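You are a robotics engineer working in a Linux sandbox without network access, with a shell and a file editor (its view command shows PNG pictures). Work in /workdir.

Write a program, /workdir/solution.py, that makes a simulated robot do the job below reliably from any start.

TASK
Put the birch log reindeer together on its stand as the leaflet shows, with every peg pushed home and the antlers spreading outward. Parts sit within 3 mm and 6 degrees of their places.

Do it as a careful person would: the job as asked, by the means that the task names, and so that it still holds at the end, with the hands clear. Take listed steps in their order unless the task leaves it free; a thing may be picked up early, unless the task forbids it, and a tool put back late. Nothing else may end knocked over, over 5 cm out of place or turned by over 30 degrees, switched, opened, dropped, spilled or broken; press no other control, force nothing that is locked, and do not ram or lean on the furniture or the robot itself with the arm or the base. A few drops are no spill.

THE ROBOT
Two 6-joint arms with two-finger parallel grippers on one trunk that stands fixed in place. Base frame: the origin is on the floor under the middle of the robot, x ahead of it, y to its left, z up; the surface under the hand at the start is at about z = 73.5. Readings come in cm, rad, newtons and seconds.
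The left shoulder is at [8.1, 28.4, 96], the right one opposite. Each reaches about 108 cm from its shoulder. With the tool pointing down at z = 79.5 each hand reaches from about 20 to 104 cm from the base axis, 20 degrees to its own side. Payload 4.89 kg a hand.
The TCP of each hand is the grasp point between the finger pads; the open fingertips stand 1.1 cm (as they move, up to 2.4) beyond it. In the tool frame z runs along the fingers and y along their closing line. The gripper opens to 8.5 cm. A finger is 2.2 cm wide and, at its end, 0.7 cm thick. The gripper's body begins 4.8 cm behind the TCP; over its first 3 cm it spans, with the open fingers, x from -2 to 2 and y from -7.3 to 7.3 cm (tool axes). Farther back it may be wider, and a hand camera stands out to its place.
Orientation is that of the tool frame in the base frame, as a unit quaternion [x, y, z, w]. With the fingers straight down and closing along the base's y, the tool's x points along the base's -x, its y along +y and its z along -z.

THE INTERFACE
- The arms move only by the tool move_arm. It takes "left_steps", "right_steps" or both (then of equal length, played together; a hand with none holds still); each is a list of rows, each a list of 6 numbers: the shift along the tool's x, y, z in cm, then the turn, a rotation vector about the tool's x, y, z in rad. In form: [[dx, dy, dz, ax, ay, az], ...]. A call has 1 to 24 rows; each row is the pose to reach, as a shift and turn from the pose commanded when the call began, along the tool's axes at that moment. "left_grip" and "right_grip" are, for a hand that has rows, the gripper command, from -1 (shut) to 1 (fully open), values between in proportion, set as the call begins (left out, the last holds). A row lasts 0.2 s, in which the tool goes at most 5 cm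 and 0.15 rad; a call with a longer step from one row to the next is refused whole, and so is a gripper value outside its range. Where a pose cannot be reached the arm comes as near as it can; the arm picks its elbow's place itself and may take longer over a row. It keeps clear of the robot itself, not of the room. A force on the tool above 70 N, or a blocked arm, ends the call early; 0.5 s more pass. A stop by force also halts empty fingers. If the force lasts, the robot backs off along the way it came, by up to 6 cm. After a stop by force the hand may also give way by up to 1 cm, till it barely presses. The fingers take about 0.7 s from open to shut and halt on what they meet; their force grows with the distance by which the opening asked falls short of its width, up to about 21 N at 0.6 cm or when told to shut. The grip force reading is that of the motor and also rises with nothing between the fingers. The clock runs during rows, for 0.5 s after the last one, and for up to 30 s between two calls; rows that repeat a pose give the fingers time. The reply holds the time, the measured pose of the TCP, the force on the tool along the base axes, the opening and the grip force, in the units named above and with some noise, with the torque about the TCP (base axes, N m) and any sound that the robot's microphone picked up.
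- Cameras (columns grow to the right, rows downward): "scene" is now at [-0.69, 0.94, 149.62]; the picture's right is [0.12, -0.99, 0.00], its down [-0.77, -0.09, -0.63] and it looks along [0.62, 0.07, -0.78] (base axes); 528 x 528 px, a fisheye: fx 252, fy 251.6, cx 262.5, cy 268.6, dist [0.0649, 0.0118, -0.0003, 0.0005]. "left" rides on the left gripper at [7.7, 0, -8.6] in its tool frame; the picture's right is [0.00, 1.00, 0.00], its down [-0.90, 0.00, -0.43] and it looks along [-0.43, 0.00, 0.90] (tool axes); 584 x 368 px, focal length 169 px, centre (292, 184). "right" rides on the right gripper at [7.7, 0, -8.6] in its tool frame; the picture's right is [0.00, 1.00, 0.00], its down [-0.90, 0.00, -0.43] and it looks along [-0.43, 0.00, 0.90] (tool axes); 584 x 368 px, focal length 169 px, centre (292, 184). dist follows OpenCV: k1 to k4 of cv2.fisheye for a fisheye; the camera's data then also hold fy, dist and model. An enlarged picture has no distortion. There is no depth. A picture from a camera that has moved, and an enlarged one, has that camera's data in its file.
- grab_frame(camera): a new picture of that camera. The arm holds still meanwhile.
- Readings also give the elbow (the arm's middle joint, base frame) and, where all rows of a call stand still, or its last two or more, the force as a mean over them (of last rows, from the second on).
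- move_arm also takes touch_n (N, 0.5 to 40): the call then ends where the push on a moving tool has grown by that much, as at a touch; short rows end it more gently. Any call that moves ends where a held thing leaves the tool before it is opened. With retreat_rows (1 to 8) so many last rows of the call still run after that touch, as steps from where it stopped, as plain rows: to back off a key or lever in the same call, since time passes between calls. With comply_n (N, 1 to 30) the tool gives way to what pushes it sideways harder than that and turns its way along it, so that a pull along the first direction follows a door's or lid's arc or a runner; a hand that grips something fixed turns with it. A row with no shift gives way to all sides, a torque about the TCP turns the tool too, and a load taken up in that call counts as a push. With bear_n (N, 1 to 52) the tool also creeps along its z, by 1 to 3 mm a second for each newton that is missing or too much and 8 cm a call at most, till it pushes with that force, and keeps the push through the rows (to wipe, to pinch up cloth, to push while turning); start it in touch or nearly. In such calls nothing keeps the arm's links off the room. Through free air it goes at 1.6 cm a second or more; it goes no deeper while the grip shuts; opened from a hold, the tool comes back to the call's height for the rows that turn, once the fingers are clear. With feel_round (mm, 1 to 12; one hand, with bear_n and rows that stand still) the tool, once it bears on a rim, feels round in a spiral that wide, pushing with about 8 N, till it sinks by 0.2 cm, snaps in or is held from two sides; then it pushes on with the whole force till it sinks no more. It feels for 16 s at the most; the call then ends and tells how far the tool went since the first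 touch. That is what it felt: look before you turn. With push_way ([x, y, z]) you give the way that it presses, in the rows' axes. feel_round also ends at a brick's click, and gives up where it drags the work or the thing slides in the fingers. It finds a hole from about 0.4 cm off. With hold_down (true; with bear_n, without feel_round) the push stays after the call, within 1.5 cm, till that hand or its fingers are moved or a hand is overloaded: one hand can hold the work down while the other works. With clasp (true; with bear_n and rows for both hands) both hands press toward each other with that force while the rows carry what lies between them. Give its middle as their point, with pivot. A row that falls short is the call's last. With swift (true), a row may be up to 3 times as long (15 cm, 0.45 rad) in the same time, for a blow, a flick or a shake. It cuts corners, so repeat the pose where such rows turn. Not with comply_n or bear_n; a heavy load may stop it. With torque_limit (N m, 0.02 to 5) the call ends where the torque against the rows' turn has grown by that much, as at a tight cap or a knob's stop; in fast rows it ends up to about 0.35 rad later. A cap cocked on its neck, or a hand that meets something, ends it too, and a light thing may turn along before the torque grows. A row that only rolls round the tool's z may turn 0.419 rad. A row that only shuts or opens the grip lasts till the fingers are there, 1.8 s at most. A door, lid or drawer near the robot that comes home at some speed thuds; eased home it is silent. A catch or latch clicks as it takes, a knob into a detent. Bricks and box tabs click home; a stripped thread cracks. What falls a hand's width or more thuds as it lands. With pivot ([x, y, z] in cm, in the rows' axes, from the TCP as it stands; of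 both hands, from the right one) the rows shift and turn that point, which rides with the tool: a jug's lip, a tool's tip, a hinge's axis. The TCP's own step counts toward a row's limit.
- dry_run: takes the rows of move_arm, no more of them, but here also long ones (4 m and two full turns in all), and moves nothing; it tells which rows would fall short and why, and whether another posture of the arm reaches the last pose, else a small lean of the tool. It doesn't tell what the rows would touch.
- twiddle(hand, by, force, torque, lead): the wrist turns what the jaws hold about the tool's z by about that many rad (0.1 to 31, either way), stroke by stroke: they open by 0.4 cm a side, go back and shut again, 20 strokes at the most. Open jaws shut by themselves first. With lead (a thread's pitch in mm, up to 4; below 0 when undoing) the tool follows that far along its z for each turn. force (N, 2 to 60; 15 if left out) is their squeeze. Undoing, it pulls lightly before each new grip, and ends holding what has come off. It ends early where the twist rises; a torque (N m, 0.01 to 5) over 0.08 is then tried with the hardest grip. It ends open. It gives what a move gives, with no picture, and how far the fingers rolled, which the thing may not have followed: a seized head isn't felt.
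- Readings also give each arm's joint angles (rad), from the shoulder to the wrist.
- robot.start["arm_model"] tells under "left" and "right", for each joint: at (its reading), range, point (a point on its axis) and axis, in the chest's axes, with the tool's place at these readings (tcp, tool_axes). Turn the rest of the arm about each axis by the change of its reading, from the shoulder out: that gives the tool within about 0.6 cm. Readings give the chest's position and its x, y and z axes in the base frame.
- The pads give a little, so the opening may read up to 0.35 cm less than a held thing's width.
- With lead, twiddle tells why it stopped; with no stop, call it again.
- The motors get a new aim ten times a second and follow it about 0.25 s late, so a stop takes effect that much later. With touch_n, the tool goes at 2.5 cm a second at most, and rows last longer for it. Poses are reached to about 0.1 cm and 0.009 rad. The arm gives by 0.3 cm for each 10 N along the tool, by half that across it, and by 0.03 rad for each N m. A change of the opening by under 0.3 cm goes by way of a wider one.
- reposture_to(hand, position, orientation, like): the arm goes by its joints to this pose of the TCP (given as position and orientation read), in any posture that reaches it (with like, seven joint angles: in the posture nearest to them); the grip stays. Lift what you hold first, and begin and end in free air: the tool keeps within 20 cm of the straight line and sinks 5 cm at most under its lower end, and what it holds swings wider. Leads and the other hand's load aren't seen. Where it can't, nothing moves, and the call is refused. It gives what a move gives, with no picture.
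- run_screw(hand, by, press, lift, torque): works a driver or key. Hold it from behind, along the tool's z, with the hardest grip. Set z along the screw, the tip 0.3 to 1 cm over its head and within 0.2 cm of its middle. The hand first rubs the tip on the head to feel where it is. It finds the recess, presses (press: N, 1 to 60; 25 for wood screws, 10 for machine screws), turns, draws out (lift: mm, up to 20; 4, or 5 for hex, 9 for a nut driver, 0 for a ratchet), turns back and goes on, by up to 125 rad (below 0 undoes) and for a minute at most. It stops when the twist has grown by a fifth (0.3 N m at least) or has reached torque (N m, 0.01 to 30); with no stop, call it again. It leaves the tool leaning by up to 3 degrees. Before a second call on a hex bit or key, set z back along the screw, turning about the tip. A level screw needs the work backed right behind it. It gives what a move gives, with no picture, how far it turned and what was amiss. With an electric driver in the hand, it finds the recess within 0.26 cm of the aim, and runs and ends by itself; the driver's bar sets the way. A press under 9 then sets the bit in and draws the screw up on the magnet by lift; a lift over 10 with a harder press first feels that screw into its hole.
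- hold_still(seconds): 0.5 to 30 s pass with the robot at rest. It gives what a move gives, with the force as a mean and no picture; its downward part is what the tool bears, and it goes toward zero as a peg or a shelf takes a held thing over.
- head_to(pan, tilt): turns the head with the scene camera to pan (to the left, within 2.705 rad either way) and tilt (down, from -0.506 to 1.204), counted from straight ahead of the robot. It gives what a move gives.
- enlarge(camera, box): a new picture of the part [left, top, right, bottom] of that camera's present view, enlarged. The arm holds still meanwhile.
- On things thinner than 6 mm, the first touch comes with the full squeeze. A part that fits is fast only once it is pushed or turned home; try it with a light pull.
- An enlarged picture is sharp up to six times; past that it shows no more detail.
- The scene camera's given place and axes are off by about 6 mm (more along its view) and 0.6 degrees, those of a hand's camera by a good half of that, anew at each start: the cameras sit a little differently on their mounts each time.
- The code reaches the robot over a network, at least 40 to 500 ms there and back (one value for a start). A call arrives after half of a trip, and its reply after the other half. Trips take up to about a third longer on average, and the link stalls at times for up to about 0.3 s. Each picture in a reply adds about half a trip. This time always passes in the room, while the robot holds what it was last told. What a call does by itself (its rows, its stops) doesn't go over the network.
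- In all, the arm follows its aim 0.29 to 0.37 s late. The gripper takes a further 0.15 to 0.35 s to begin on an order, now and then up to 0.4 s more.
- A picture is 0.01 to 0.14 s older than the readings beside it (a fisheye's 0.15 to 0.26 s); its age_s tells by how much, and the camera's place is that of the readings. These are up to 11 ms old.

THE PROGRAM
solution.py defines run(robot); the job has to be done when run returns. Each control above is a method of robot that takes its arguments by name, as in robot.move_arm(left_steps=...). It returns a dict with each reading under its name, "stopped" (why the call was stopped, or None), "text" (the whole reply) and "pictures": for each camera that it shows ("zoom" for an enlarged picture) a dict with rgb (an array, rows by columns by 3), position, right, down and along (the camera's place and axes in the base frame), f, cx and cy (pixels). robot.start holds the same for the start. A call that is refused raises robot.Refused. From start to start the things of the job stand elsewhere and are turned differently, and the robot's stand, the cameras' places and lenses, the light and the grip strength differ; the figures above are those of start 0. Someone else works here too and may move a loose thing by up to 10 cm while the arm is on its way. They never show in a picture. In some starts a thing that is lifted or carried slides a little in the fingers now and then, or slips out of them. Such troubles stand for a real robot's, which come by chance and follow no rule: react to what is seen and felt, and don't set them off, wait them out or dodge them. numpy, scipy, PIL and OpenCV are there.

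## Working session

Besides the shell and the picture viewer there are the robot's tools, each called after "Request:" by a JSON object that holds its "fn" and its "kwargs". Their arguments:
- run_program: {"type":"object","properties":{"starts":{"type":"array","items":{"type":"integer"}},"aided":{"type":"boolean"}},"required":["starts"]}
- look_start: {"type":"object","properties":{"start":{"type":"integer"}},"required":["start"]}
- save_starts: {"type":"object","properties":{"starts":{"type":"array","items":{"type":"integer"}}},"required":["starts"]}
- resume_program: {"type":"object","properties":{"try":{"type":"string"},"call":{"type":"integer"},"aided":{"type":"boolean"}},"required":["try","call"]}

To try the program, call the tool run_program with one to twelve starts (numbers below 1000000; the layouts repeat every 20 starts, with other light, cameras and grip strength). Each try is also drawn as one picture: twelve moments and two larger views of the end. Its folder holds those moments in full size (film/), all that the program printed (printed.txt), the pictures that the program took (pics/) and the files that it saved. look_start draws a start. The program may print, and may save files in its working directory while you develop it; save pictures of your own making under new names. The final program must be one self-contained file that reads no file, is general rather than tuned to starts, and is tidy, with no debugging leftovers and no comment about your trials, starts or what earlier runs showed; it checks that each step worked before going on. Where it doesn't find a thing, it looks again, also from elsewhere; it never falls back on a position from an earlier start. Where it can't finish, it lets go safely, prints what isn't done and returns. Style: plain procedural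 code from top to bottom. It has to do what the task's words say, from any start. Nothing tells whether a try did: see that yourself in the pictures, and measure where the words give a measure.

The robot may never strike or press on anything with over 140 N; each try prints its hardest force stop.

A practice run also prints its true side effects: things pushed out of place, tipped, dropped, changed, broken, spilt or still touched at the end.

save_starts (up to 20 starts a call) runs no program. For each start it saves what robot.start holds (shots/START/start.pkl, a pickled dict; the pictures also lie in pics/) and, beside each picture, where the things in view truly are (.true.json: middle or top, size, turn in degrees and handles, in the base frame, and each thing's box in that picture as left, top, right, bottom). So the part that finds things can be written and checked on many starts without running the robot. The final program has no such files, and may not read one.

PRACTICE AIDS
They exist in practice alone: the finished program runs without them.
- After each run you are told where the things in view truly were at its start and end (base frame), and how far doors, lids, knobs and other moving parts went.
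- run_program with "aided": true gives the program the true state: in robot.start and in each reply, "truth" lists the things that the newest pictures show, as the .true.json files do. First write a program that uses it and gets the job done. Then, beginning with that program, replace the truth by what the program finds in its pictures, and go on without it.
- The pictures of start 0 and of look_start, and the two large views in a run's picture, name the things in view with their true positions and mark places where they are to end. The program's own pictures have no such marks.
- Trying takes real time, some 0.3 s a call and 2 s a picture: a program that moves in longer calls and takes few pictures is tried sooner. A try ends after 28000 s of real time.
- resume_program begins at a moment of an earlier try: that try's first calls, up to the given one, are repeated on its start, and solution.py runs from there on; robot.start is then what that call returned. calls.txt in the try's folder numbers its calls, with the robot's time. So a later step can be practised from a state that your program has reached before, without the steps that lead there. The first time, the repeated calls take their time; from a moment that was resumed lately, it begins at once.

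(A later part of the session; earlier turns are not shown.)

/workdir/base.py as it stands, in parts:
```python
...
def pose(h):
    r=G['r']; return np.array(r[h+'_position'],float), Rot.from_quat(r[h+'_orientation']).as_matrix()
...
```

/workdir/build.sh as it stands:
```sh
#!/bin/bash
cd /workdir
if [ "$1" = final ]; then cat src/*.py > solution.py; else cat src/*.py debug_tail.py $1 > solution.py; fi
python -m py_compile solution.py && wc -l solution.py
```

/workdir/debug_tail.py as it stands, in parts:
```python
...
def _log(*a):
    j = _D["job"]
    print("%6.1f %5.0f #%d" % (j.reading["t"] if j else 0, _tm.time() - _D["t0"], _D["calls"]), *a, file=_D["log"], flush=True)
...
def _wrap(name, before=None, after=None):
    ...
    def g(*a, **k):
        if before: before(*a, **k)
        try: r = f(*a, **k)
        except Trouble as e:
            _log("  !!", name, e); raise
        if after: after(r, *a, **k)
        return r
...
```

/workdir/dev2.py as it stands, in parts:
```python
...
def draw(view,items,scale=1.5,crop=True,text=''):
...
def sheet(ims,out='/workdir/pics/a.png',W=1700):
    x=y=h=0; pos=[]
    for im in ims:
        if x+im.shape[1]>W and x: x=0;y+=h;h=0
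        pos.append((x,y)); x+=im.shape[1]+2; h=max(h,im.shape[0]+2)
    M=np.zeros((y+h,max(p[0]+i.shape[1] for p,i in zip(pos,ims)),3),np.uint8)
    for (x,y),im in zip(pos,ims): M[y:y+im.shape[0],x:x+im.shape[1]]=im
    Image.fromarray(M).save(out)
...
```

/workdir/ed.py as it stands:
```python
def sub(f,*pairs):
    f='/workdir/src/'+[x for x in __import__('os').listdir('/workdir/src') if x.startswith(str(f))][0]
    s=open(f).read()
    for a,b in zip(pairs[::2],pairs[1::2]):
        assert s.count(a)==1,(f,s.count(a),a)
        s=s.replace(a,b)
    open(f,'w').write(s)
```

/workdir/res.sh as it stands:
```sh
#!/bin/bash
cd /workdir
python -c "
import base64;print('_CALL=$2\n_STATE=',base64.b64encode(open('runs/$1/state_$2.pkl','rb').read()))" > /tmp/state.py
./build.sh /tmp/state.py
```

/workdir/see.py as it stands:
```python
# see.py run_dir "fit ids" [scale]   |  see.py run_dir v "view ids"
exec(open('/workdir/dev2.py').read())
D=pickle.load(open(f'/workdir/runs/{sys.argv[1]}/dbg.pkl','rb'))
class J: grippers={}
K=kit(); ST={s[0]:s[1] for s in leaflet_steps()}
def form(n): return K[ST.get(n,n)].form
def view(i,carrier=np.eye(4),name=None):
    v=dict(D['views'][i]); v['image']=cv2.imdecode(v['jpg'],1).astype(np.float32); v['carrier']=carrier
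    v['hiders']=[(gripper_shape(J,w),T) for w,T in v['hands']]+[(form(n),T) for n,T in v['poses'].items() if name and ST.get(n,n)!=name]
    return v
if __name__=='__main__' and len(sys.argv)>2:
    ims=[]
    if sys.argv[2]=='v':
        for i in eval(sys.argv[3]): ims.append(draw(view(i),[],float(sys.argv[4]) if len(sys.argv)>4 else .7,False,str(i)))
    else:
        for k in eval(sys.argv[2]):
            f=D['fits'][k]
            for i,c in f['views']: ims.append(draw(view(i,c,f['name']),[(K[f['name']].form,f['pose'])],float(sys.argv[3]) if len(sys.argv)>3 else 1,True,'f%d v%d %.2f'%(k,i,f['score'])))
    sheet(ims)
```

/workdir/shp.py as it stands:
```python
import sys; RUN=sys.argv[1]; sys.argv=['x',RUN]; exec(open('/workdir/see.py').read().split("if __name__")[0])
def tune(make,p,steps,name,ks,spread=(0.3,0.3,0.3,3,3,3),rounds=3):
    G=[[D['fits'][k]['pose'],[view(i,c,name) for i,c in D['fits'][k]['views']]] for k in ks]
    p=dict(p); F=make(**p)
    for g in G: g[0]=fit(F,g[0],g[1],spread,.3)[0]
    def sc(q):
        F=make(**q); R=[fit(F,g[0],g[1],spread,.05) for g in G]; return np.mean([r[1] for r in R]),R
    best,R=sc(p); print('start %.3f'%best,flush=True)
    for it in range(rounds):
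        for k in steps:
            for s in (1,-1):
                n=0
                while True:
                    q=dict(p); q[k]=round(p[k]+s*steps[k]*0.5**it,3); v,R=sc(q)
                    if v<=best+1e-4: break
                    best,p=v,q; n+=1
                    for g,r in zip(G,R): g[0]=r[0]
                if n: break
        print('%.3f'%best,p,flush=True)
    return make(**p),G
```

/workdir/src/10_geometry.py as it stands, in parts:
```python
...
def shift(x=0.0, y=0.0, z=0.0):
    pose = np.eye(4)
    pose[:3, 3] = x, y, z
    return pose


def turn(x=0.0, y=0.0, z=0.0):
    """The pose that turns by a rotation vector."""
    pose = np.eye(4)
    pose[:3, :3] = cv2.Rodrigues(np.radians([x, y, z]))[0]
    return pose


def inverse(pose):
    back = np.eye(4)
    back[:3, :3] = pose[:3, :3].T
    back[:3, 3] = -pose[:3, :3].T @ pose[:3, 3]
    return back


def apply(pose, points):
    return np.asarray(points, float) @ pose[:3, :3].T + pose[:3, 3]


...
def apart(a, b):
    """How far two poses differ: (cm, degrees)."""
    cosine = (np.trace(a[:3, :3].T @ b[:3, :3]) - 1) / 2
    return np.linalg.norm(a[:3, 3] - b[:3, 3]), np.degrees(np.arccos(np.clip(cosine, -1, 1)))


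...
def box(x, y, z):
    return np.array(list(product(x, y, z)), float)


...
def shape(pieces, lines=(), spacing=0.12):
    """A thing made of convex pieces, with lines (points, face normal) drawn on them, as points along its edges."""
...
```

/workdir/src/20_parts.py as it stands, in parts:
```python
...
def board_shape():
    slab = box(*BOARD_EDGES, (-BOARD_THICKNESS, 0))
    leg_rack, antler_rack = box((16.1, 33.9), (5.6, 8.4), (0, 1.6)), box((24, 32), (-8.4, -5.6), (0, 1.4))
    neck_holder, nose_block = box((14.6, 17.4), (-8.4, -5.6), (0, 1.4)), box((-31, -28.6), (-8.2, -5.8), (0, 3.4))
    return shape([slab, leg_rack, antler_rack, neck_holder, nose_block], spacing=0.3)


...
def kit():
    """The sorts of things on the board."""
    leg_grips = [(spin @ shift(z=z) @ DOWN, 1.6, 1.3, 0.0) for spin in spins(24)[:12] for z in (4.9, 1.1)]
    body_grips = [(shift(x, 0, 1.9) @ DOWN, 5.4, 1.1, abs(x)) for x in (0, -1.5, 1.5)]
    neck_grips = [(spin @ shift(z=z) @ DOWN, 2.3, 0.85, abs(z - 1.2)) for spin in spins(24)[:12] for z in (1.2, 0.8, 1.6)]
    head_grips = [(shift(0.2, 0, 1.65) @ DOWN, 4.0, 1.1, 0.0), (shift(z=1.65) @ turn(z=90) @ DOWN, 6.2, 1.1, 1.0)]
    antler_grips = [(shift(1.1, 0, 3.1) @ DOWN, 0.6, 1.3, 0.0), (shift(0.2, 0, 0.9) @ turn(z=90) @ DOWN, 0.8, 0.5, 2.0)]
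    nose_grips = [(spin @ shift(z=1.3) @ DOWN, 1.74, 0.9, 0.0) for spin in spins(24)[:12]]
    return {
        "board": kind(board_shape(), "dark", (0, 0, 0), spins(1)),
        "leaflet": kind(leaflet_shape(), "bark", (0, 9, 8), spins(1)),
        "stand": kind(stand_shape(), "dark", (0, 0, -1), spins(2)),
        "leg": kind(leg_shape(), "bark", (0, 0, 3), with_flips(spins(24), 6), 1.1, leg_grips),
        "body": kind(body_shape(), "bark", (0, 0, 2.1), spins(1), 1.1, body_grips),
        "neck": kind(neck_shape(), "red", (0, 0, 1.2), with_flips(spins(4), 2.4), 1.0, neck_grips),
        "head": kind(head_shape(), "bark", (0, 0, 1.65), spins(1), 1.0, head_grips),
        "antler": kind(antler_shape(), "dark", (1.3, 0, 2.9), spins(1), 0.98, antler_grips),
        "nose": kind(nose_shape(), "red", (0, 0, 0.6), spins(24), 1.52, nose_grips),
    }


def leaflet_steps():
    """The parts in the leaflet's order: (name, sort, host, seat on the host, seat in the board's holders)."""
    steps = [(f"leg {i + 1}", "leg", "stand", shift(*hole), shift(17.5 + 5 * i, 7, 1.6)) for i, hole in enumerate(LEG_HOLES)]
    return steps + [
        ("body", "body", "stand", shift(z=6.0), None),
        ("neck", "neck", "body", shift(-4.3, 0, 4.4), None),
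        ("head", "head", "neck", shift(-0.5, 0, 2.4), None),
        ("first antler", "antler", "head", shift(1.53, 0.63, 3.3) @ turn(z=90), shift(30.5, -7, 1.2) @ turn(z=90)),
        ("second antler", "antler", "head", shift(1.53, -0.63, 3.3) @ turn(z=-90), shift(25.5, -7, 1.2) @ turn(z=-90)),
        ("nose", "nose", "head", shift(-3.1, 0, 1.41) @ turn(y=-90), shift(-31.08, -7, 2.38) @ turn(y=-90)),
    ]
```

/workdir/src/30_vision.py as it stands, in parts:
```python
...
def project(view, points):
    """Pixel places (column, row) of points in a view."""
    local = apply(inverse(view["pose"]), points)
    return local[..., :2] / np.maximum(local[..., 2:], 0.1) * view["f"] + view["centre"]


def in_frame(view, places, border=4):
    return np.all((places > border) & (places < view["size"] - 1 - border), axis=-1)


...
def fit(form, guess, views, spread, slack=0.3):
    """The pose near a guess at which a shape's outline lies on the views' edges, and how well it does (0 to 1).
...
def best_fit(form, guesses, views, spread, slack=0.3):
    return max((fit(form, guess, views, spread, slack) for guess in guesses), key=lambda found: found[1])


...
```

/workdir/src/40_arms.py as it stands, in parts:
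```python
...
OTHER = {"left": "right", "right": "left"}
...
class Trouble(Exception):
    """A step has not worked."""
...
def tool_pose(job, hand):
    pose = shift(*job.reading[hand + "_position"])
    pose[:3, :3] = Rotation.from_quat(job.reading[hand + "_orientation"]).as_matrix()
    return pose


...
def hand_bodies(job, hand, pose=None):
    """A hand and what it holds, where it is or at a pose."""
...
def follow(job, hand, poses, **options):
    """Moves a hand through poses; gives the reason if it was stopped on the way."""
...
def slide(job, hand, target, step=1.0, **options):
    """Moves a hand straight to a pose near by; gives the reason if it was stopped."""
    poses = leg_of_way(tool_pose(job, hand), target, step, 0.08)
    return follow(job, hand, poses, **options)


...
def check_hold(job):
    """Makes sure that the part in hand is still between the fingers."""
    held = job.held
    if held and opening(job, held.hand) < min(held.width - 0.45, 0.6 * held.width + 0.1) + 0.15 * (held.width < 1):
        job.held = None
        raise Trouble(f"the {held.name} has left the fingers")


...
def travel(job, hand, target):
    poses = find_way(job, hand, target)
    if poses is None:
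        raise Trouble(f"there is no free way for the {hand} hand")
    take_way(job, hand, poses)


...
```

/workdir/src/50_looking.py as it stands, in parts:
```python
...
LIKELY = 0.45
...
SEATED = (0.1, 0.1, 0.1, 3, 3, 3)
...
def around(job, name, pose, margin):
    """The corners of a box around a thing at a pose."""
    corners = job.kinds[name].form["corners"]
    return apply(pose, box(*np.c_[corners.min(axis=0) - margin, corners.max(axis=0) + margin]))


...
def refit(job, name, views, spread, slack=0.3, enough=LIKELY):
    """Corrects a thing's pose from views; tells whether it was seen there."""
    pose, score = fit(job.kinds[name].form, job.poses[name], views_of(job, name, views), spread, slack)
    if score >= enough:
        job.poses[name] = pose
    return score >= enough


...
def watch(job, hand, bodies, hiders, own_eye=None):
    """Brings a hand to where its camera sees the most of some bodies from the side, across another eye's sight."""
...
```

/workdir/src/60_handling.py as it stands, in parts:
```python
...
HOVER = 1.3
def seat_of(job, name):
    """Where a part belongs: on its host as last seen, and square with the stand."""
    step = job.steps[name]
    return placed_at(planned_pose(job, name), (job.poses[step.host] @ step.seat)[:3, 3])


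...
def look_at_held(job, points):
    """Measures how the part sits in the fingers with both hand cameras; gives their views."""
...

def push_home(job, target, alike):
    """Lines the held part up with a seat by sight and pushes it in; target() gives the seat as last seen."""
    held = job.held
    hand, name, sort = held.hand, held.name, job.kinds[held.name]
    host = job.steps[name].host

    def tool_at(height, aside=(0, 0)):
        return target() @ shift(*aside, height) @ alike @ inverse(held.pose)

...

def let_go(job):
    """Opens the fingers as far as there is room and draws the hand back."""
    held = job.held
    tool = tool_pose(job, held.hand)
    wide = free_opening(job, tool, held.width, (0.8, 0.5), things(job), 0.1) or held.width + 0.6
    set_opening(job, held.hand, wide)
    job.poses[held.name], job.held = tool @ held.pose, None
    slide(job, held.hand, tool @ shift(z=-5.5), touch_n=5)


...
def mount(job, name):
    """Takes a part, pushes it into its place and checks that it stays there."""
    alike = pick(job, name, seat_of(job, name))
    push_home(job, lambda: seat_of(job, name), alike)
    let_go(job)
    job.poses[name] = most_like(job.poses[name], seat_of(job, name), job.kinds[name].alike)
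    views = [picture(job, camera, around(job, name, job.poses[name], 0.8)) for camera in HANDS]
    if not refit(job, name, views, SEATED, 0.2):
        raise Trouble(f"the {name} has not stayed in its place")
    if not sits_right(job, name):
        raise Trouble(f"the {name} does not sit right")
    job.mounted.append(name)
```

Request:
{"fn": "resume_program", "kwargs": {"try": "011_start5", "call": 267, "aided": true}}

```text
start 5: the program ran to its end; ended at 599 s after 85 calls; force stops 0; side effects: deer neck is still touched; picture: runs/013_start5/film.png
truly, at the start (base frame, cm): birch leg middle [54.5, -12.5, 79.0], turned -90.0 degrees; birch leg middle [54.5, -17.5, 79.0], turned -90.0 degrees; birch leg middle [54.5, -22.5, 79.0], turned -90.0 degrees; birch leg middle [54.5, -27.5, 79.0], turned -90.0 degrees; birch log body middle [52.0, 24.9, 77.4], turned -14.0 degrees; reindeer neck middle [43.9, -8.3, 76.6], turned 91.0 degrees; birch log head middle [35.8, -6.2, 76.0], turned 28.0 degrees; antler middle [38.4, -20.5, 78.3], turned 90.0 degrees; antler middle [42.7, -25.5, 78.3], turned -90.0 degrees; reindeer nose middle [40.6, 36.2, 76.7], turned 90.0 degrees; leaflet middle [72.9, 5.0, 87.7], turned -90.0 degrees; oval log stand middle [47.6, 5.0, 75.4], turned -90.0 degrees; reindeer project board middle [54.3, 5.0, 75.6], turned -90.0 degrees; big lime striped ribbon spool middle [84.8, -54.0, 76.8], turned -90.0 degrees
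truly, at the end (base frame, cm): birch leg middle [48.6, 9.0, 79.4], turned -73.0 degrees; birch leg middle [48.7, 1.0, 79.4], turned -81.0 degrees; birch leg middle [46.3, 9.0, 79.4], turned -67.0 degrees; birch leg middle [46.4, 1.0, 79.4], turned -79.0 degrees; birch log body middle [47.4, 4.7, 85.5], turned -89.0 degrees; reindeer neck middle [47.2, 9.3, 88.9], turned 90.0 degrees; birch log head middle [35.8, -6.2, 76.0], turned 28.0 degrees; antler middle [38.4, -20.5, 78.3], turned 90.0 degrees; antler middle [42.7, -25.5, 78.3], turned -90.0 degrees; reindeer nose middle [40.5, 36.3, 76.7], turned 157.0 degrees; oval log stand middle [47.6, 5.0, 75.4], turned -90.0 degrees; reindeer project board middle [54.3, 5.0, 75.6], turned -90.0 degrees; leaflet middle [72.9, 5.0, 87.7], turned -90.0 degrees
--- (0, 0) {'touch_n': 8} [-0.03 -0.01  1.15  0.11 -0.1   0.06]
3.7 [ 0.01  0.03 -0.11  0.   -0.08  0.06] [-0.4, 0.6, 5.0] []
  seen [ 0.03  0.   -0.1   0.16 -0.04 -0.36] [-0.03 -0.03 -0.03 -1.04 -0.43 -0.32]
--- (0.12, 0) {'bear_n': 8, 'comply_n': 1} [ 0.18  0.04  1.18 -0.33  0.72  0.07]
3.9 [ 0.15 -0.03  0.49 -0.3   0.14  0.08] [-0.3, 0.3, -0.4] []
  seen [ 0.03 -0.01  0.49 -0.35  0.33 -0.46] [ 0.07 -0.03 -0.01 -1.02 -0.46 -0.29]
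--- (0, 0.12) {'bear_n': 8, 'feel_round': 2} [ 0.02  0.15  1.21  0.16 -0.12  0.31]
17.7 [ 0.04  0.25  0.98  0.38 -0.15  0.2 ] [-1.0, 0.8, 8.4] ['the right tool went since the first touch: [0.06, -0.07, 0.0]']
  seen [ 0.05  0.14  1.    0.63  0.09 -0.21] [ 0.05  0.08 -0.02 -1.27 -0.77 -0.33]
--- (0.25, 0) {'bear_n': 8, 'feel_round': 3} [ 0.29 -0.05  1.21 -0.03  0.03  0.21]
17.5 [-0.04 -0.04  1.01  0.56  0.17 -0.27] [0.0, -0.9, 8.3] ['the right tool went since the first touch: [-0.07, 0.28, 0.01]']
  seen [-0.04 -0.01  0.99  0.47  0.25 -1.07] [ 0.09  0.07  0.03 -1.03 -1.12  0.65]
--- (0, -0.25) {'bear_n': 5, 'feel_round': 4} [ 0.02 -0.27  1.2   0.01  0.2  -0.08]
17.7 [ 0.03 -0.17  1.    0.13  0.18 -0.19] [-1.0, 0.3, 6.4] ['the right tool went since the first touch: [0.06, -0.03, 0.0]']
  seen [ 0.01 -0.24  0.99  0.21  0.44 -0.25] [-0.05  0.08 -0.   -0.95 -0.63  0.01]
--- (0, 0) {'bear_n': 8, 'feel_round': 3} [ 0.04 -0.05  1.17  0.13 -0.26 -0.05]
18.3 [ 0.01 -0.25 -0.07  0.36 -0.29 -0.63] [1.9, -0.7, 8.3] ['the right tool went since the first touch: [-0.23, -0.01, 0.02]']
  seen [ 0.02 -0.02 -0.09  0.22 -0.18 -1.45] [-0.07 -0.15 -0.02 -0.46 -0.66 -0.11]
Trying again: end.
Stopping: end.
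Not done: neck, head, first antler, second antler, nose.
```

```bash
cd /workdir && python - <<'EOF'
s=open('src/60_handling.py').read()
a=s.index('def push_home('); b=s.index('def let_go(')
s=s[:a]+'''def settle_at(job, hand, target):
    """Moves a hand to a pose near by, and again while the arm's play leaves it beside that pose."""
    for _ in range(4):
        if slide(job, hand, target, 0.4, touch_n=3) or apart(tool_pose(job, hand), target)[0] < 0.055:
            return


def push_home(job, alike):
    """Lines the held part up with its seat by sight and pushes it in; draws it back and tries anew if it catches."""
    held = job.held
    hand, name, peg = held.hand, held.name, job.kinds[held.name].peg
    host = job.steps[name].host
    outward = seat_of(job, name)[:3, 2]

    def tool_at(height):
        return seat_of(job, name) @ shift(z=height) @ alike @ inverse(held.pose)

    def look():
        """Measures part and host; gives how far the part is from home, and how far the host has given way."""
        before = seat_of(job, name)
        views = look_at_held(job, np.vstack([around(job, name, tool_pose(job, hand) @ held.pose, 0.6),
                                             apply(before, box((-2, 2), (-2, 2), (-2, 0)))]))
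        if not refit(job, host, views, SEATED, 0.2, LIKELY - 0.1):
            raise Trouble(f"the {host} is not where it was")
        return (tool_pose(job, hand) @ inverse(tool_at(0)) @ seat_of(job, name) - seat_of(job, name))[:3, 3] @ outward, \\
            (before - seat_of(job, name))[:3, 3] @ outward

    travel(job, hand, tool_at(peg + HOVER + 0.7))
    own_eye = (tool_pose(job, hand) @ job.mounts[hand])[:3, 3]
    watch(job, OTHER[hand], [hand_bodies(job, hand)[1], (job.kinds[host].form, job.poses[host])],
          hand_bodies(job, hand)[:1], own_eye)
    # A push from above is borne by the stand; one from the side would tip the reindeer, so it goes in short stages.
    force, stages = (7.0, [-0.3]) if outward[2] > 0.5 else (2.0, [peg - 0.4, 0.5, -0.1])
    for _ in range(6):
        for _ in range(4):
            look()
            distance, twist = apart(tool_pose(job, hand), tool_at(peg + HOVER))
            if distance < 0.9 and twist < 3:
                break
            travel(job, hand, tool_at(peg + HOVER))
        settle_at(job, hand, tool_at(peg + 0.2))
        height = peg + 0.2
        for stage in stages:
            start = tool_pose(job, hand)
            follow(job, hand, [shift(*-outward * way) @ start for way in np.arange(0.1, height - stage + 0.05, 0.1)],
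                   touch_n=force)
            height, given = look()
            if height > max(stage, 0) + 0.15:
                break
        if height < 0.12:
            return
        slide(job, hand, shift(*outward * (peg + HOVER - height)) @ tool_pose(job, hand), 0.5)
        check_hold(job)
    raise Trouble(f"the {name} does not go in")


'''+s[b:]
s=s.replace("push_home(job, lambda: seat_of(job, name), alike)","push_home(job, alike)")
s=s.replace('''        return (tool_pose(job, hand) @ inverse(tool_at(0)) @ seat_of(job, name) - seat_of(job, name))[:3, 3] @ outward, \\
            (before - seat_of(job, name))[:3, 3] @ outward
''','''        return (inverse(seat_of(job, name)) @ tool_pose(job, hand) @ held.pose @ inverse(alike))[2, 3]
''').replace("height, given = look()","height = look()").replace("gives how far the part is from home, and how far the host has given way","gives how far the part is from home").replace("        before = seat_of(job, name)\n","").replace("apply(before, box","apply(seat_of(job, name), box")
open('src/60_handling.py','w').write(s)
EOF
./res.sh 011_start5 267
```

```text
1502 solution.py
```

Request:
{"fn": "resume_program", "kwargs": {"try": "011_start5", "call": 267, "aided": true}}

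```text
start 5: the program ran to its end; ended at 562 s after 79 calls; force stops 0; side effects: none; picture: runs/014_start5/film.png
truly, at the start (base frame, cm): birch leg middle [54.5, -12.5, 79.0], turned -90.0 degrees; birch leg middle [54.5, -17.5, 79.0], turned -90.0 degrees; birch leg middle [54.5, -22.5, 79.0], turned -90.0 degrees; birch leg middle [54.5, -27.5, 79.0], turned -90.0 degrees; birch log body middle [52.0, 24.9, 77.4], turned -14.0 degrees; reindeer neck middle [43.9, -8.3, 76.6], turned 91.0 degrees; birch log head middle [35.8, -6.2, 76.0], turned 28.0 degrees; antler middle [38.4, -20.5, 78.3], turned 90.0 degrees; antler middle [42.7, -25.5, 78.3], turned -90.0 degrees; reindeer nose middle [40.6, 36.2, 76.7], turned 90.0 degrees; leaflet middle [72.9, 5.0, 87.7], turned -90.0 degrees; oval log stand middle [47.6, 5.0, 75.4], turned -90.0 degrees; reindeer project board middle [54.3, 5.0, 75.6], turned -90.0 degrees; big lime striped ribbon spool middle [84.8, -54.0, 76.8], turned -90.0 degrees
truly, at the end (base frame, cm): birch leg middle [48.7, 1.0, 79.4], turned -92.0 degrees; birch leg middle [46.4, 9.0, 79.4], turned -89.0 degrees; birch leg middle [46.4, 1.0, 79.4], turned -91.0 degrees; birch log body middle [47.5, 4.6, 85.4], turned -90.0 degrees; reindeer neck middle [47.5, 9.3, 87.8], turned 90.0 degrees; birch log head middle [35.8, -6.2, 76.0], turned 28.0 degrees; antler middle [38.4, -20.5, 78.3], turned 90.0 degrees; antler middle [42.7, -25.5, 78.3], turned -90.0 degrees; oval log stand middle [47.6, 5.0, 75.4], turned -90.0 degrees; reindeer project board middle [54.3, 5.0, 75.6], turned -90.0 degrees; leaflet middle [72.9, 5.0, 87.7], turned -90.0 degrees
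Trying again: the fingers did not get round the head: stopped in row 8 (right hand): the force on the tool changed by as much as was asked; the commanded pose now lies on the row's line, as far along as the tool got.
Trying again: the fingers did not get round the head: stopped in row 8 (right hand): the force on the tool changed by as much as was asked; the commanded pose now lies on the row's line, as far along as the tool got.
Trying again: the fingers did not get round the head: stopped in row 8 (right hand): the force on the tool changed by as much as was asked; the commanded pose now lies on the row's line, as far along as the tool got.
Trying again: the fingers did not get round the head: stopped in row 8 (right hand): the force on the tool changed by as much as was asked; the commanded pose now lies on the row's line, as far along as the tool got.
Stopping: the head could not be put in.
Not done: head, first antler, second antler, nose.
```

```bash
cd /workdir && ./lg 014_start5 | head -90
```

```text
 408.2 4 #267 mount neck
 408.2 4 #267 pick neck
 408.2 4 #267 close_in_on neck
 412.8 10 #269 look_down_on right
 416.4 18 #273 fit0 neck [0] 0.74 [43.91 -8.31 75.4 -0. -0. -88.91] d [-0.05 0. -1.23 0. 0. 0.]
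 416.4 22 #274 fit1 head [1] 0.59 [35.81 -6.2 74.4 -0. -0. 28.19] d [-0. 0.02 -0. -0. 0. 0.09]
 426.3 32 #279 fit2 neck [2] 0.71 [43.91 -8.31 75.4 -0. -0. -88.85] d [-0.01 0.01 0. -0. -0. 0.06]
 426.3 33 #279 fit3 neck [0, 2] 0.72 [43.91 -8.31 75.42 -0.05 -0.06 -88.8] d [-0.01 0. 0.01 -0.07 -0.01 0.11]
 431.9 41 #282 fit4 neck [3] 0.76 [43.9 -8.33 75.42 -0.05 -0.06 -88.95] d [-0.01 -0.02 -0. 0. -0. -0.16]
 431.9 41 #282 fit5 neck [0, 3] 0.74 [43.92 -8.32 75.41 0.11 -0.14 -88.68] d [0.01 -0.01 -0.01 0.06 -0.15 0.12]
 436.5 46 #284 push_home
 440.5 53 #286 watch left
 447.1 68 #291 fit6 neck [4, 5] 0.76 [47.61 9.19 89.84 0.74 -0.56 -91.24] d [0.01 0. 0. 0.09 -0.14 1.05]
 447.1 69 #291 fit7 body [4, 5] 0.73 [47.51 4.97 82.35 -0.48 0.04 -90.08] d [-0.01 0.01 -0.04 -0.34 -0.12 0.25]
 458.1 96 #297 fit8 neck [6, 7] 0.76 [47.53 9.3 86.62 0.48 0.15 -90.65] d [-0.01 0.01 0.03 -0.28 0.2 0.42]
 458.1 97 #297 fit9 body [6, 7] 0.73 [47.49 5. 82.33 -0.79 0.63 -89.99] d [-0.02 0.02 -0.02 0.18 0.57 0.09]
 458.1 97 #297 let_go
 466.9 114 #302 fit10 neck [8, 9] 0.75 [47.51 9.27 86.64 -0.21 0.11 -90.19] d [-0.01 -0.03 0.02 -0.46 0.38 0.43]
 466.9 114 #302 sits neck True [0.03 -0.04 -0.09 -0.57 -0.32 -0.24] plan [-0.02 0. -0.15 -0.57 -0.32 -0.24]
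 466.9 114 #302 mount head
 466.9 114 #302 pick head
 466.9 114 #302 close_in_on head
 473.0 119 #304 look_down_on right
 478.0 134 #308 fit11 head [10] 0.58 [35.81 -6.21 74.4 -0. -0. 28.12] d [0. -0.01 -1.65 0. 0. 0.]
 491.1 149 #313 fit12 head [11] 0.62 [35.81 -6.2 74.4 -0. -0. 28.13] d [0. 0. 0. 0. -0. 0.01]
 491.1 149 #313 fit13 head [10, 11] 0.61 [35.82 -6.22 74.42 -0.29 -0.3 28.09] d [0.01 -0.01 0.02 -0.21 -0.36 -0.03]
 498.2 158 #315 !! pick the fingers did not get round the head: stopped in row 8 (right hand): the force on the tool changed by as much as was asked; the commanded pose now lies on the row's line, as 
 498.2 158 #315 !! mount the fingers did not get round the head: stopped in row 8 (right hand): the force on the tool changed by as much as was asked; the commanded pose now lies on the row's line, as
 498.2 158 #315 !! mount the fingers did not get round the head: stopped in row 8 (right hand): the force on the tool changed by as much as was asked; the commanded pose now lies on the row's line, as
 498.2 158 #315 mount head
 498.2 158 #315 pick head
 498.2 158 #315 close_in_on head
 498.2 158 #315 look_down_on right
 501.3 171 #319 fit14 head [12] 0.61 [35.8 -6.22 74.4 -0. -0. 28.13] d [-0. -0.01 -1.67 0. 0. 0.]
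 512.3 182 #323 fit15 head [13] 0.61 [35.82 -6.22 74.4 -0. -0. 28.12] d [0.01 -0.01 0. 0. -0. -0.01]
 512.3 183 #323 fit16 head [12, 13] 0.62 [35.81 -6.23 74.43 -0.15 -0.23 28.09] d [0.01 -0.01 0.03 -0.09 -0.26 -0.04]
 519.4 193 #325 !! pick the fingers did not get round the head: stopped in row 8 (right hand): the force on the tool changed by as much as was asked; the commanded pose now lies on the row's line, as 
 519.4 193 #325 !! mount the fingers did not get round the head: stopped in row 8 (right hand): the force on the tool changed by as much as was asked; the commanded pose now lies on the row's line, as
 519.4 193 #325 !! mount the fingers did not get round the head: stopped in row 8 (right hand): the force on the tool changed by as much as was asked; the commanded pose now lies on the row's line, as
 519.4 193 #325 mount head
 519.4 193 #325 pick head
 519.4 193 #325 close_in_on head
 519.4 193 #325 look_down_on right
 522.5 208 #329 fit17 head [14] 0.61 [35.81 -6.2 74.4 -0. -0. 28.13] d [0.01 0.02 -1.68 0. 0. 0.]
 533.8 219 #333 fit18 head [15] 0.61 [35.81 -6.2 74.4 -0. -0. 28.13] d [0. 0. 0. 0. -0. 0.]
 533.8 220 #333 fit19 head [14, 15] 0.62 [35.81 -6.21 74.43 -0.16 -0.26 28.09] d [0. -0.01 0.02 -0.09 -0.28 -0.04]
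 540.9 229 #335 !! pick the fingers did not get round the head: stopped in row 8 (right hand): the force on the tool changed by as much as was asked; the commanded pose now lies on the row's line, as 
 540.9 229 #335 !! mount the fingers did not get round the head: stopped in row 8 (right hand): the force on the tool changed by as much as was asked; the commanded pose now lies on the row's line, as
 540.9 229 #335 !! mount the fingers did not get round the head: stopped in row 8 (right hand): the force on the tool changed by as much as was asked; the commanded pose now lies on the row's line, as
 540.9 229 #335 mount head
 540.9 229 #335 pick head
 540.9 229 #335 close_in_on head
 540.9 229 #335 look_down_on right
 543.9 244 #339 fit20 head [16] 0.61 [35.8 -6.23 74.4 -0. -0. 28.13] d [-0. -0.02 -1.67 0. 0. 0.]
 555.0 255 #343 fit21 head [17] 0.62 [35.8 -6.19 74.4 -0. -0. 28.14] d [0. 0.03 0. -0. -0. 0.]
 555.0 255 #343 fit22 head [16, 17] 0.59 [35.81 -6.22 74.42 -0.12 -0.22 28.11] d [0. 0.01 0.02 -0.07 -0.24 -0.02]
 562.1 264 #345 !! pick the fingers did not get round the head: stopped in row 8 (right hand): the force on the tool changed by as much as was asked; the commanded pose now lies on the row's line, as 
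 562.1 264 #345 !! mount the fingers did not get round the head: stopped in row 8 (right hand): the force on the tool changed by as much as was asked; the commanded pose now lies on the row's line, as
 562.1 264 #345 !! mount the fingers did not get round the head: stopped in row 8 (right hand): the force on the tool changed by as much as was asked; the commanded pose now lies on the row's line, as
 562.1 264 #345 end
```

```bash
cd /workdir && ./lg 014_start5 "#308" all | head -9; python see.py 014_start5 "[13]" 1.6; python - <<'EOF'
from PIL import Image
import glob
a=Image.open('/workdir/pics/a.png'); f=sorted(glob.glob('/workdir/runs/014_start5/film/*'));print(f)
b=Image.open('/workdir/runs/014_start5/film.png'); print(b.size)
EOF
```

```text
 478.0 134 #308 fit11 head [10] 0.58 [35.81 -6.21 74.4 -0. -0. 28.12] d [0. -0.01 -1.65 0. 0. 0.]
 487.3 142 #309 move right 1 {'right_grip': 0.2705882352941178} [36.87 -6.52 86.99 0.11 -0.23 -14.25] F [0.4, -0.2, 0.5] w 5.44 
 489.8 145 #311 move right 6 {} [35.95 -6.1 82.26 -0. 0. 28.13] F [0.5, -0.5, -0.3] w 5.44 
 491.1 149 #313 fit12 head [11] 0.62 [35.81 -6.2 74.4 -0. -0. 28.13] d [0. 0. 0. 0. -0. 0.01]
 491.1 149 #313 fit13 head [10, 11] 0.61 [35.82 -6.22 74.42 -0.29 -0.3 28.09] d [0.01 -0.01 0.02 -0.21 -0.36 -0.03]
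 495.7 154 #314 move right 8 {'touch_n': 5} [35.99 -6.08 77.38 -0.23 -0.35 28.38] F [0.6, 0.1, 0.8] w 5.5 STOP stopped in row 8 (right hand): the force on the tool changed by as much as was asked; the
 498.2 158 #315 move right 8 {} [35.97 -6.11 82.4 -0.23 -0.35 28.38] F [-0.5, -0.1, -1.1] w 5.46 
 498.2 158 #315 !! pick the fingers did not get round the head: stopped in row 8 (right hand): the force on the tool changed by as much as was asked; the commanded pose now lies on the row's line, as 
 498.2 158 #315 !! mount the fingers did not get round the head: stopped in row 8 (right hand): the force on the tool changed by as much as was asked; the commanded pose now lies on the row's line, as
['/workdir/runs/014_start5/film/00_405s.png', '/workdir/runs/014_start5/film/01_431s.png', '/workdir/runs/014_start5/film/02_431s.png', '/workdir/runs/014_start5/film/03_457s.png', '/workdir/runs/014_start5/film/04_457s.png', '/workdir/runs/014_start5/film/05_487s.png', '/workdir/runs/014_start5/film/06_487s.png', '/workdir/runs/014_start5/film/07_517s.png', '/workdir/runs/014_start5/film/08_517s.png', '/workdir/runs/014_start5/film/09_553s.png', '/workdir/runs/014_start5/film/10_553s.png', '/workdir/runs/014_start5/film/11_562s.png']
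(1280, 1000)
```

View /workdir/pics/a.png

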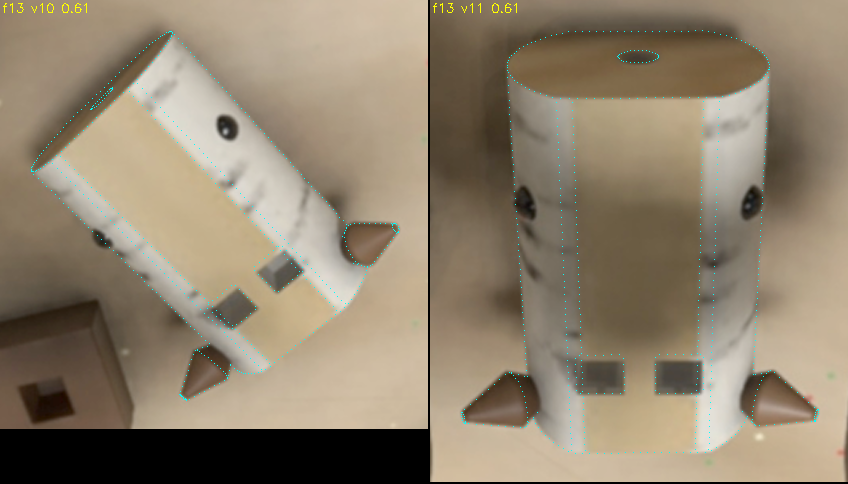

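```bash
cd /workdir && python - <<'EOF'
from ed import sub
sub(10,'((bend < 0.9) | (bend > 0.999999))','((bend < 0.75) | (bend > 0.999999))')
EOF
cat > t7.py <<'EOF'
exec(open('shp.py').read())
S=shift(47.55,5,74.4)@turn(z=-90)
H=dict(leg=((16.1,33.9),(5.6,8.4),1.6),ant=((24,32),(-8.4,-5.6),1.4),neck=((14.6,17.4),(-9.4,-6.6),1.4),nose=((-31,-28.6),(-8.2,-5.8),3.4))
ims=[]
wide=[view(i) for i,v in enumerate(D['views']) if v['cam']!='scene' and v['f']<200]
for n,(x,y,h) in H.items():
    p=np.array([*x,*y,h]); mk=lambda p: shape([box(p[:2],p[2:4],(0,p[4]))],spacing=.1)
    F=mk(p); vs=[]
    for i,v in enumerate(D['views']):
        if v['cam']=='scene' or i<13: continue
        c=dict(v,hiders=[])
        if in_frame(c,project(c,apply(S,F['middle'])),10) and apply(inverse(v['pose'])@S,F['middle'])[2]>3: vs.append(view(i,name='board'))
    vs=vs[:6]
    T,s=best_fit(F,[S@shift(0,d,0) for d in (-1,0,1)],vs,(1,1,0,0,0,0),.4); d=(inverse(S)@T)[:3,3]; p=p+[d[0],d[0],d[1],d[1],0]
    sc=lambda p: fit(mk(p),S,vs,(0,0,0,0,0,0),.04)[1]
    b=sc(p)
    for st in (.2,.1,.05):
        for k in range(5):
            for sg in (1,-1):
                while True:
                    q=p.copy(); q[k]+=sg*st; v=sc(q)
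                    if v<=b+1e-3: break
                    p,b=q,v
    print(n,len(vs),p,b); ims+=[draw(v,[(mk(p),S)],3 if v['f']<200 else 1) for v in vs[:3]]
sheet(ims)
EOF
python t7.py 011_start5
```

```text
leg 6 [16.14  33.84   5.642  8.392  1.6  ] 0.75486636661604
ant 6 [23.935 31.935 -8.314 -5.614  1.4  ] 0.6205810256842721
neck 6 [14.504 17.754 -9.549 -6.399  1.5  ] 0.7174392806416949
nose 1 [-31.006 -28.606  -8.173  -5.823   3.3  ] 0.7633380109774437
```

View /workdir/pics/a.png

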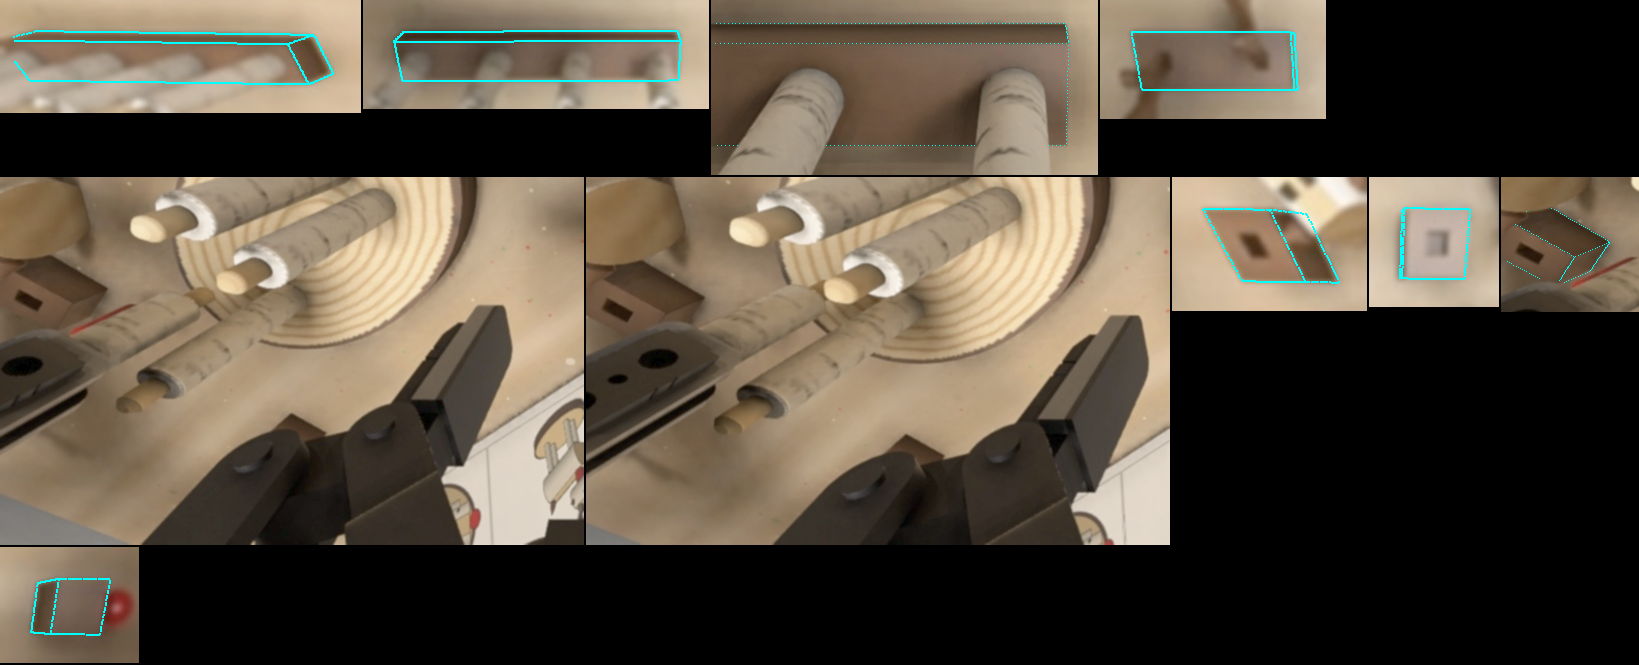

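```bash
cd /workdir && sed -i 's/S=shift(47.55,5,74.4)/S=shift(42.55,10,74.4)/' t7.py && python t7.py 011_start0; python - <<'EOF'
from ed import sub
sub(20,'box((14.6, 17.4), (-8.4, -5.6), (0, 1.4))','box((14.45, 17.7), (-9.6, -6.4), (0, 1.5))',
'1.0, neck_grips','1.12, neck_grips','1.0, head_grips','1.12, head_grips','shift(-4.3, 0, 4.4)','shift(-4.3, 0, 4.28)','shift(-0.5, 0, 2.4)','shift(-0.5, 0, 2.28)')
s=open('debug_tail.py').read()
s=s.replace('''_log("  !!", name, e); raise''','''if not hasattr(e, "told"): _log("  !!", name, e)
            e.told = 1; raise''')
open('debug_tail.py','w').write(s)
EOF
./res.sh 014_start5 302
```

```text
leg 6 [16.113 33.863  5.622  8.372  1.6  ] 0.7647041018559174
ant 6 [23.937 31.937 -8.353 -5.553  1.5  ] 0.7611063004388758
neck 6 [14.568 17.818 -9.653 -6.453  1.4  ] 0.6616966774064452
nose 3 [-31.009 -28.659  -8.148  -5.798   3.4  ] 0.7187799132336299
1503 solution.py
```

Request:
{"fn": "resume_program", "kwargs": {"try": "014_start5", "call": 302, "aided": true}}

```text
start 5: the program ran to its end; ended at 729 s after 159 calls; force stops 0; side effects: deer antler0 is still touched; picture: runs/015_start5/film.png
truly, at the start (base frame, cm): birch leg middle [54.5, -12.5, 79.0], turned -90.0 degrees; birch leg middle [54.5, -17.5, 79.0], turned -90.0 degrees; birch leg middle [54.5, -22.5, 79.0], turned -90.0 degrees; birch leg middle [54.5, -27.5, 79.0], turned -90.0 degrees; birch log body middle [52.0, 24.9, 77.4], turned -14.0 degrees; reindeer neck middle [43.9, -8.3, 76.6], turned 91.0 degrees; birch log head middle [35.8, -6.2, 76.0], turned 28.0 degrees; antler middle [38.4, -20.5, 78.3], turned 90.0 degrees; antler middle [42.7, -25.5, 78.3], turned -90.0 degrees; reindeer nose middle [40.6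, 36.2, 76.7], turned 90.0 degrees; leaflet middle [72.9, 5.0, 87.7], turned -90.0 degrees; oval log stand middle [47.6, 5.0, 75.4], turned -90.0 degrees; reindeer project board middle [54.3, 5.0, 75.6], turned -90.0 degrees; big lime striped ribbon spool middle [84.8, -54.0, 76.8], turned -90.0 degrees
truly, at the end (base frame, cm): birch leg middle [46.4, 9.0, 79.4], turned -90.0 degrees; birch leg middle [46.4, 1.0, 79.4], turned -90.0 degrees; birch log body middle [47.5, 4.7, 85.4], turned -90.0 degrees; reindeer neck middle [47.5, 9.3, 87.8], turned 90.0 degrees; birch log head middle [47.5, 9.8, 90.6], turned -89.0 degrees; antler middle [44.9, 8.3, 97.3], turned 91.0 degrees; antler middle [50.4, 8.3, 94.8], turned -89.0 degrees; reindeer nose middle [40.5, 36.3, 76.7], turned 156.0 degrees; oval log stand middle [47.6, 5.0, 75.4], turned -90.0 degrees; reindeer project board middle [54.3, 5.0, 75.6], turned -90.0 degrees; leaflet middle [72.9, 5.0, 87.7], turned -90.0 degrees
Trying again: the second antler does not go in.
Stopping: the second antler does not go in.
Not done: second antler, nose.
```

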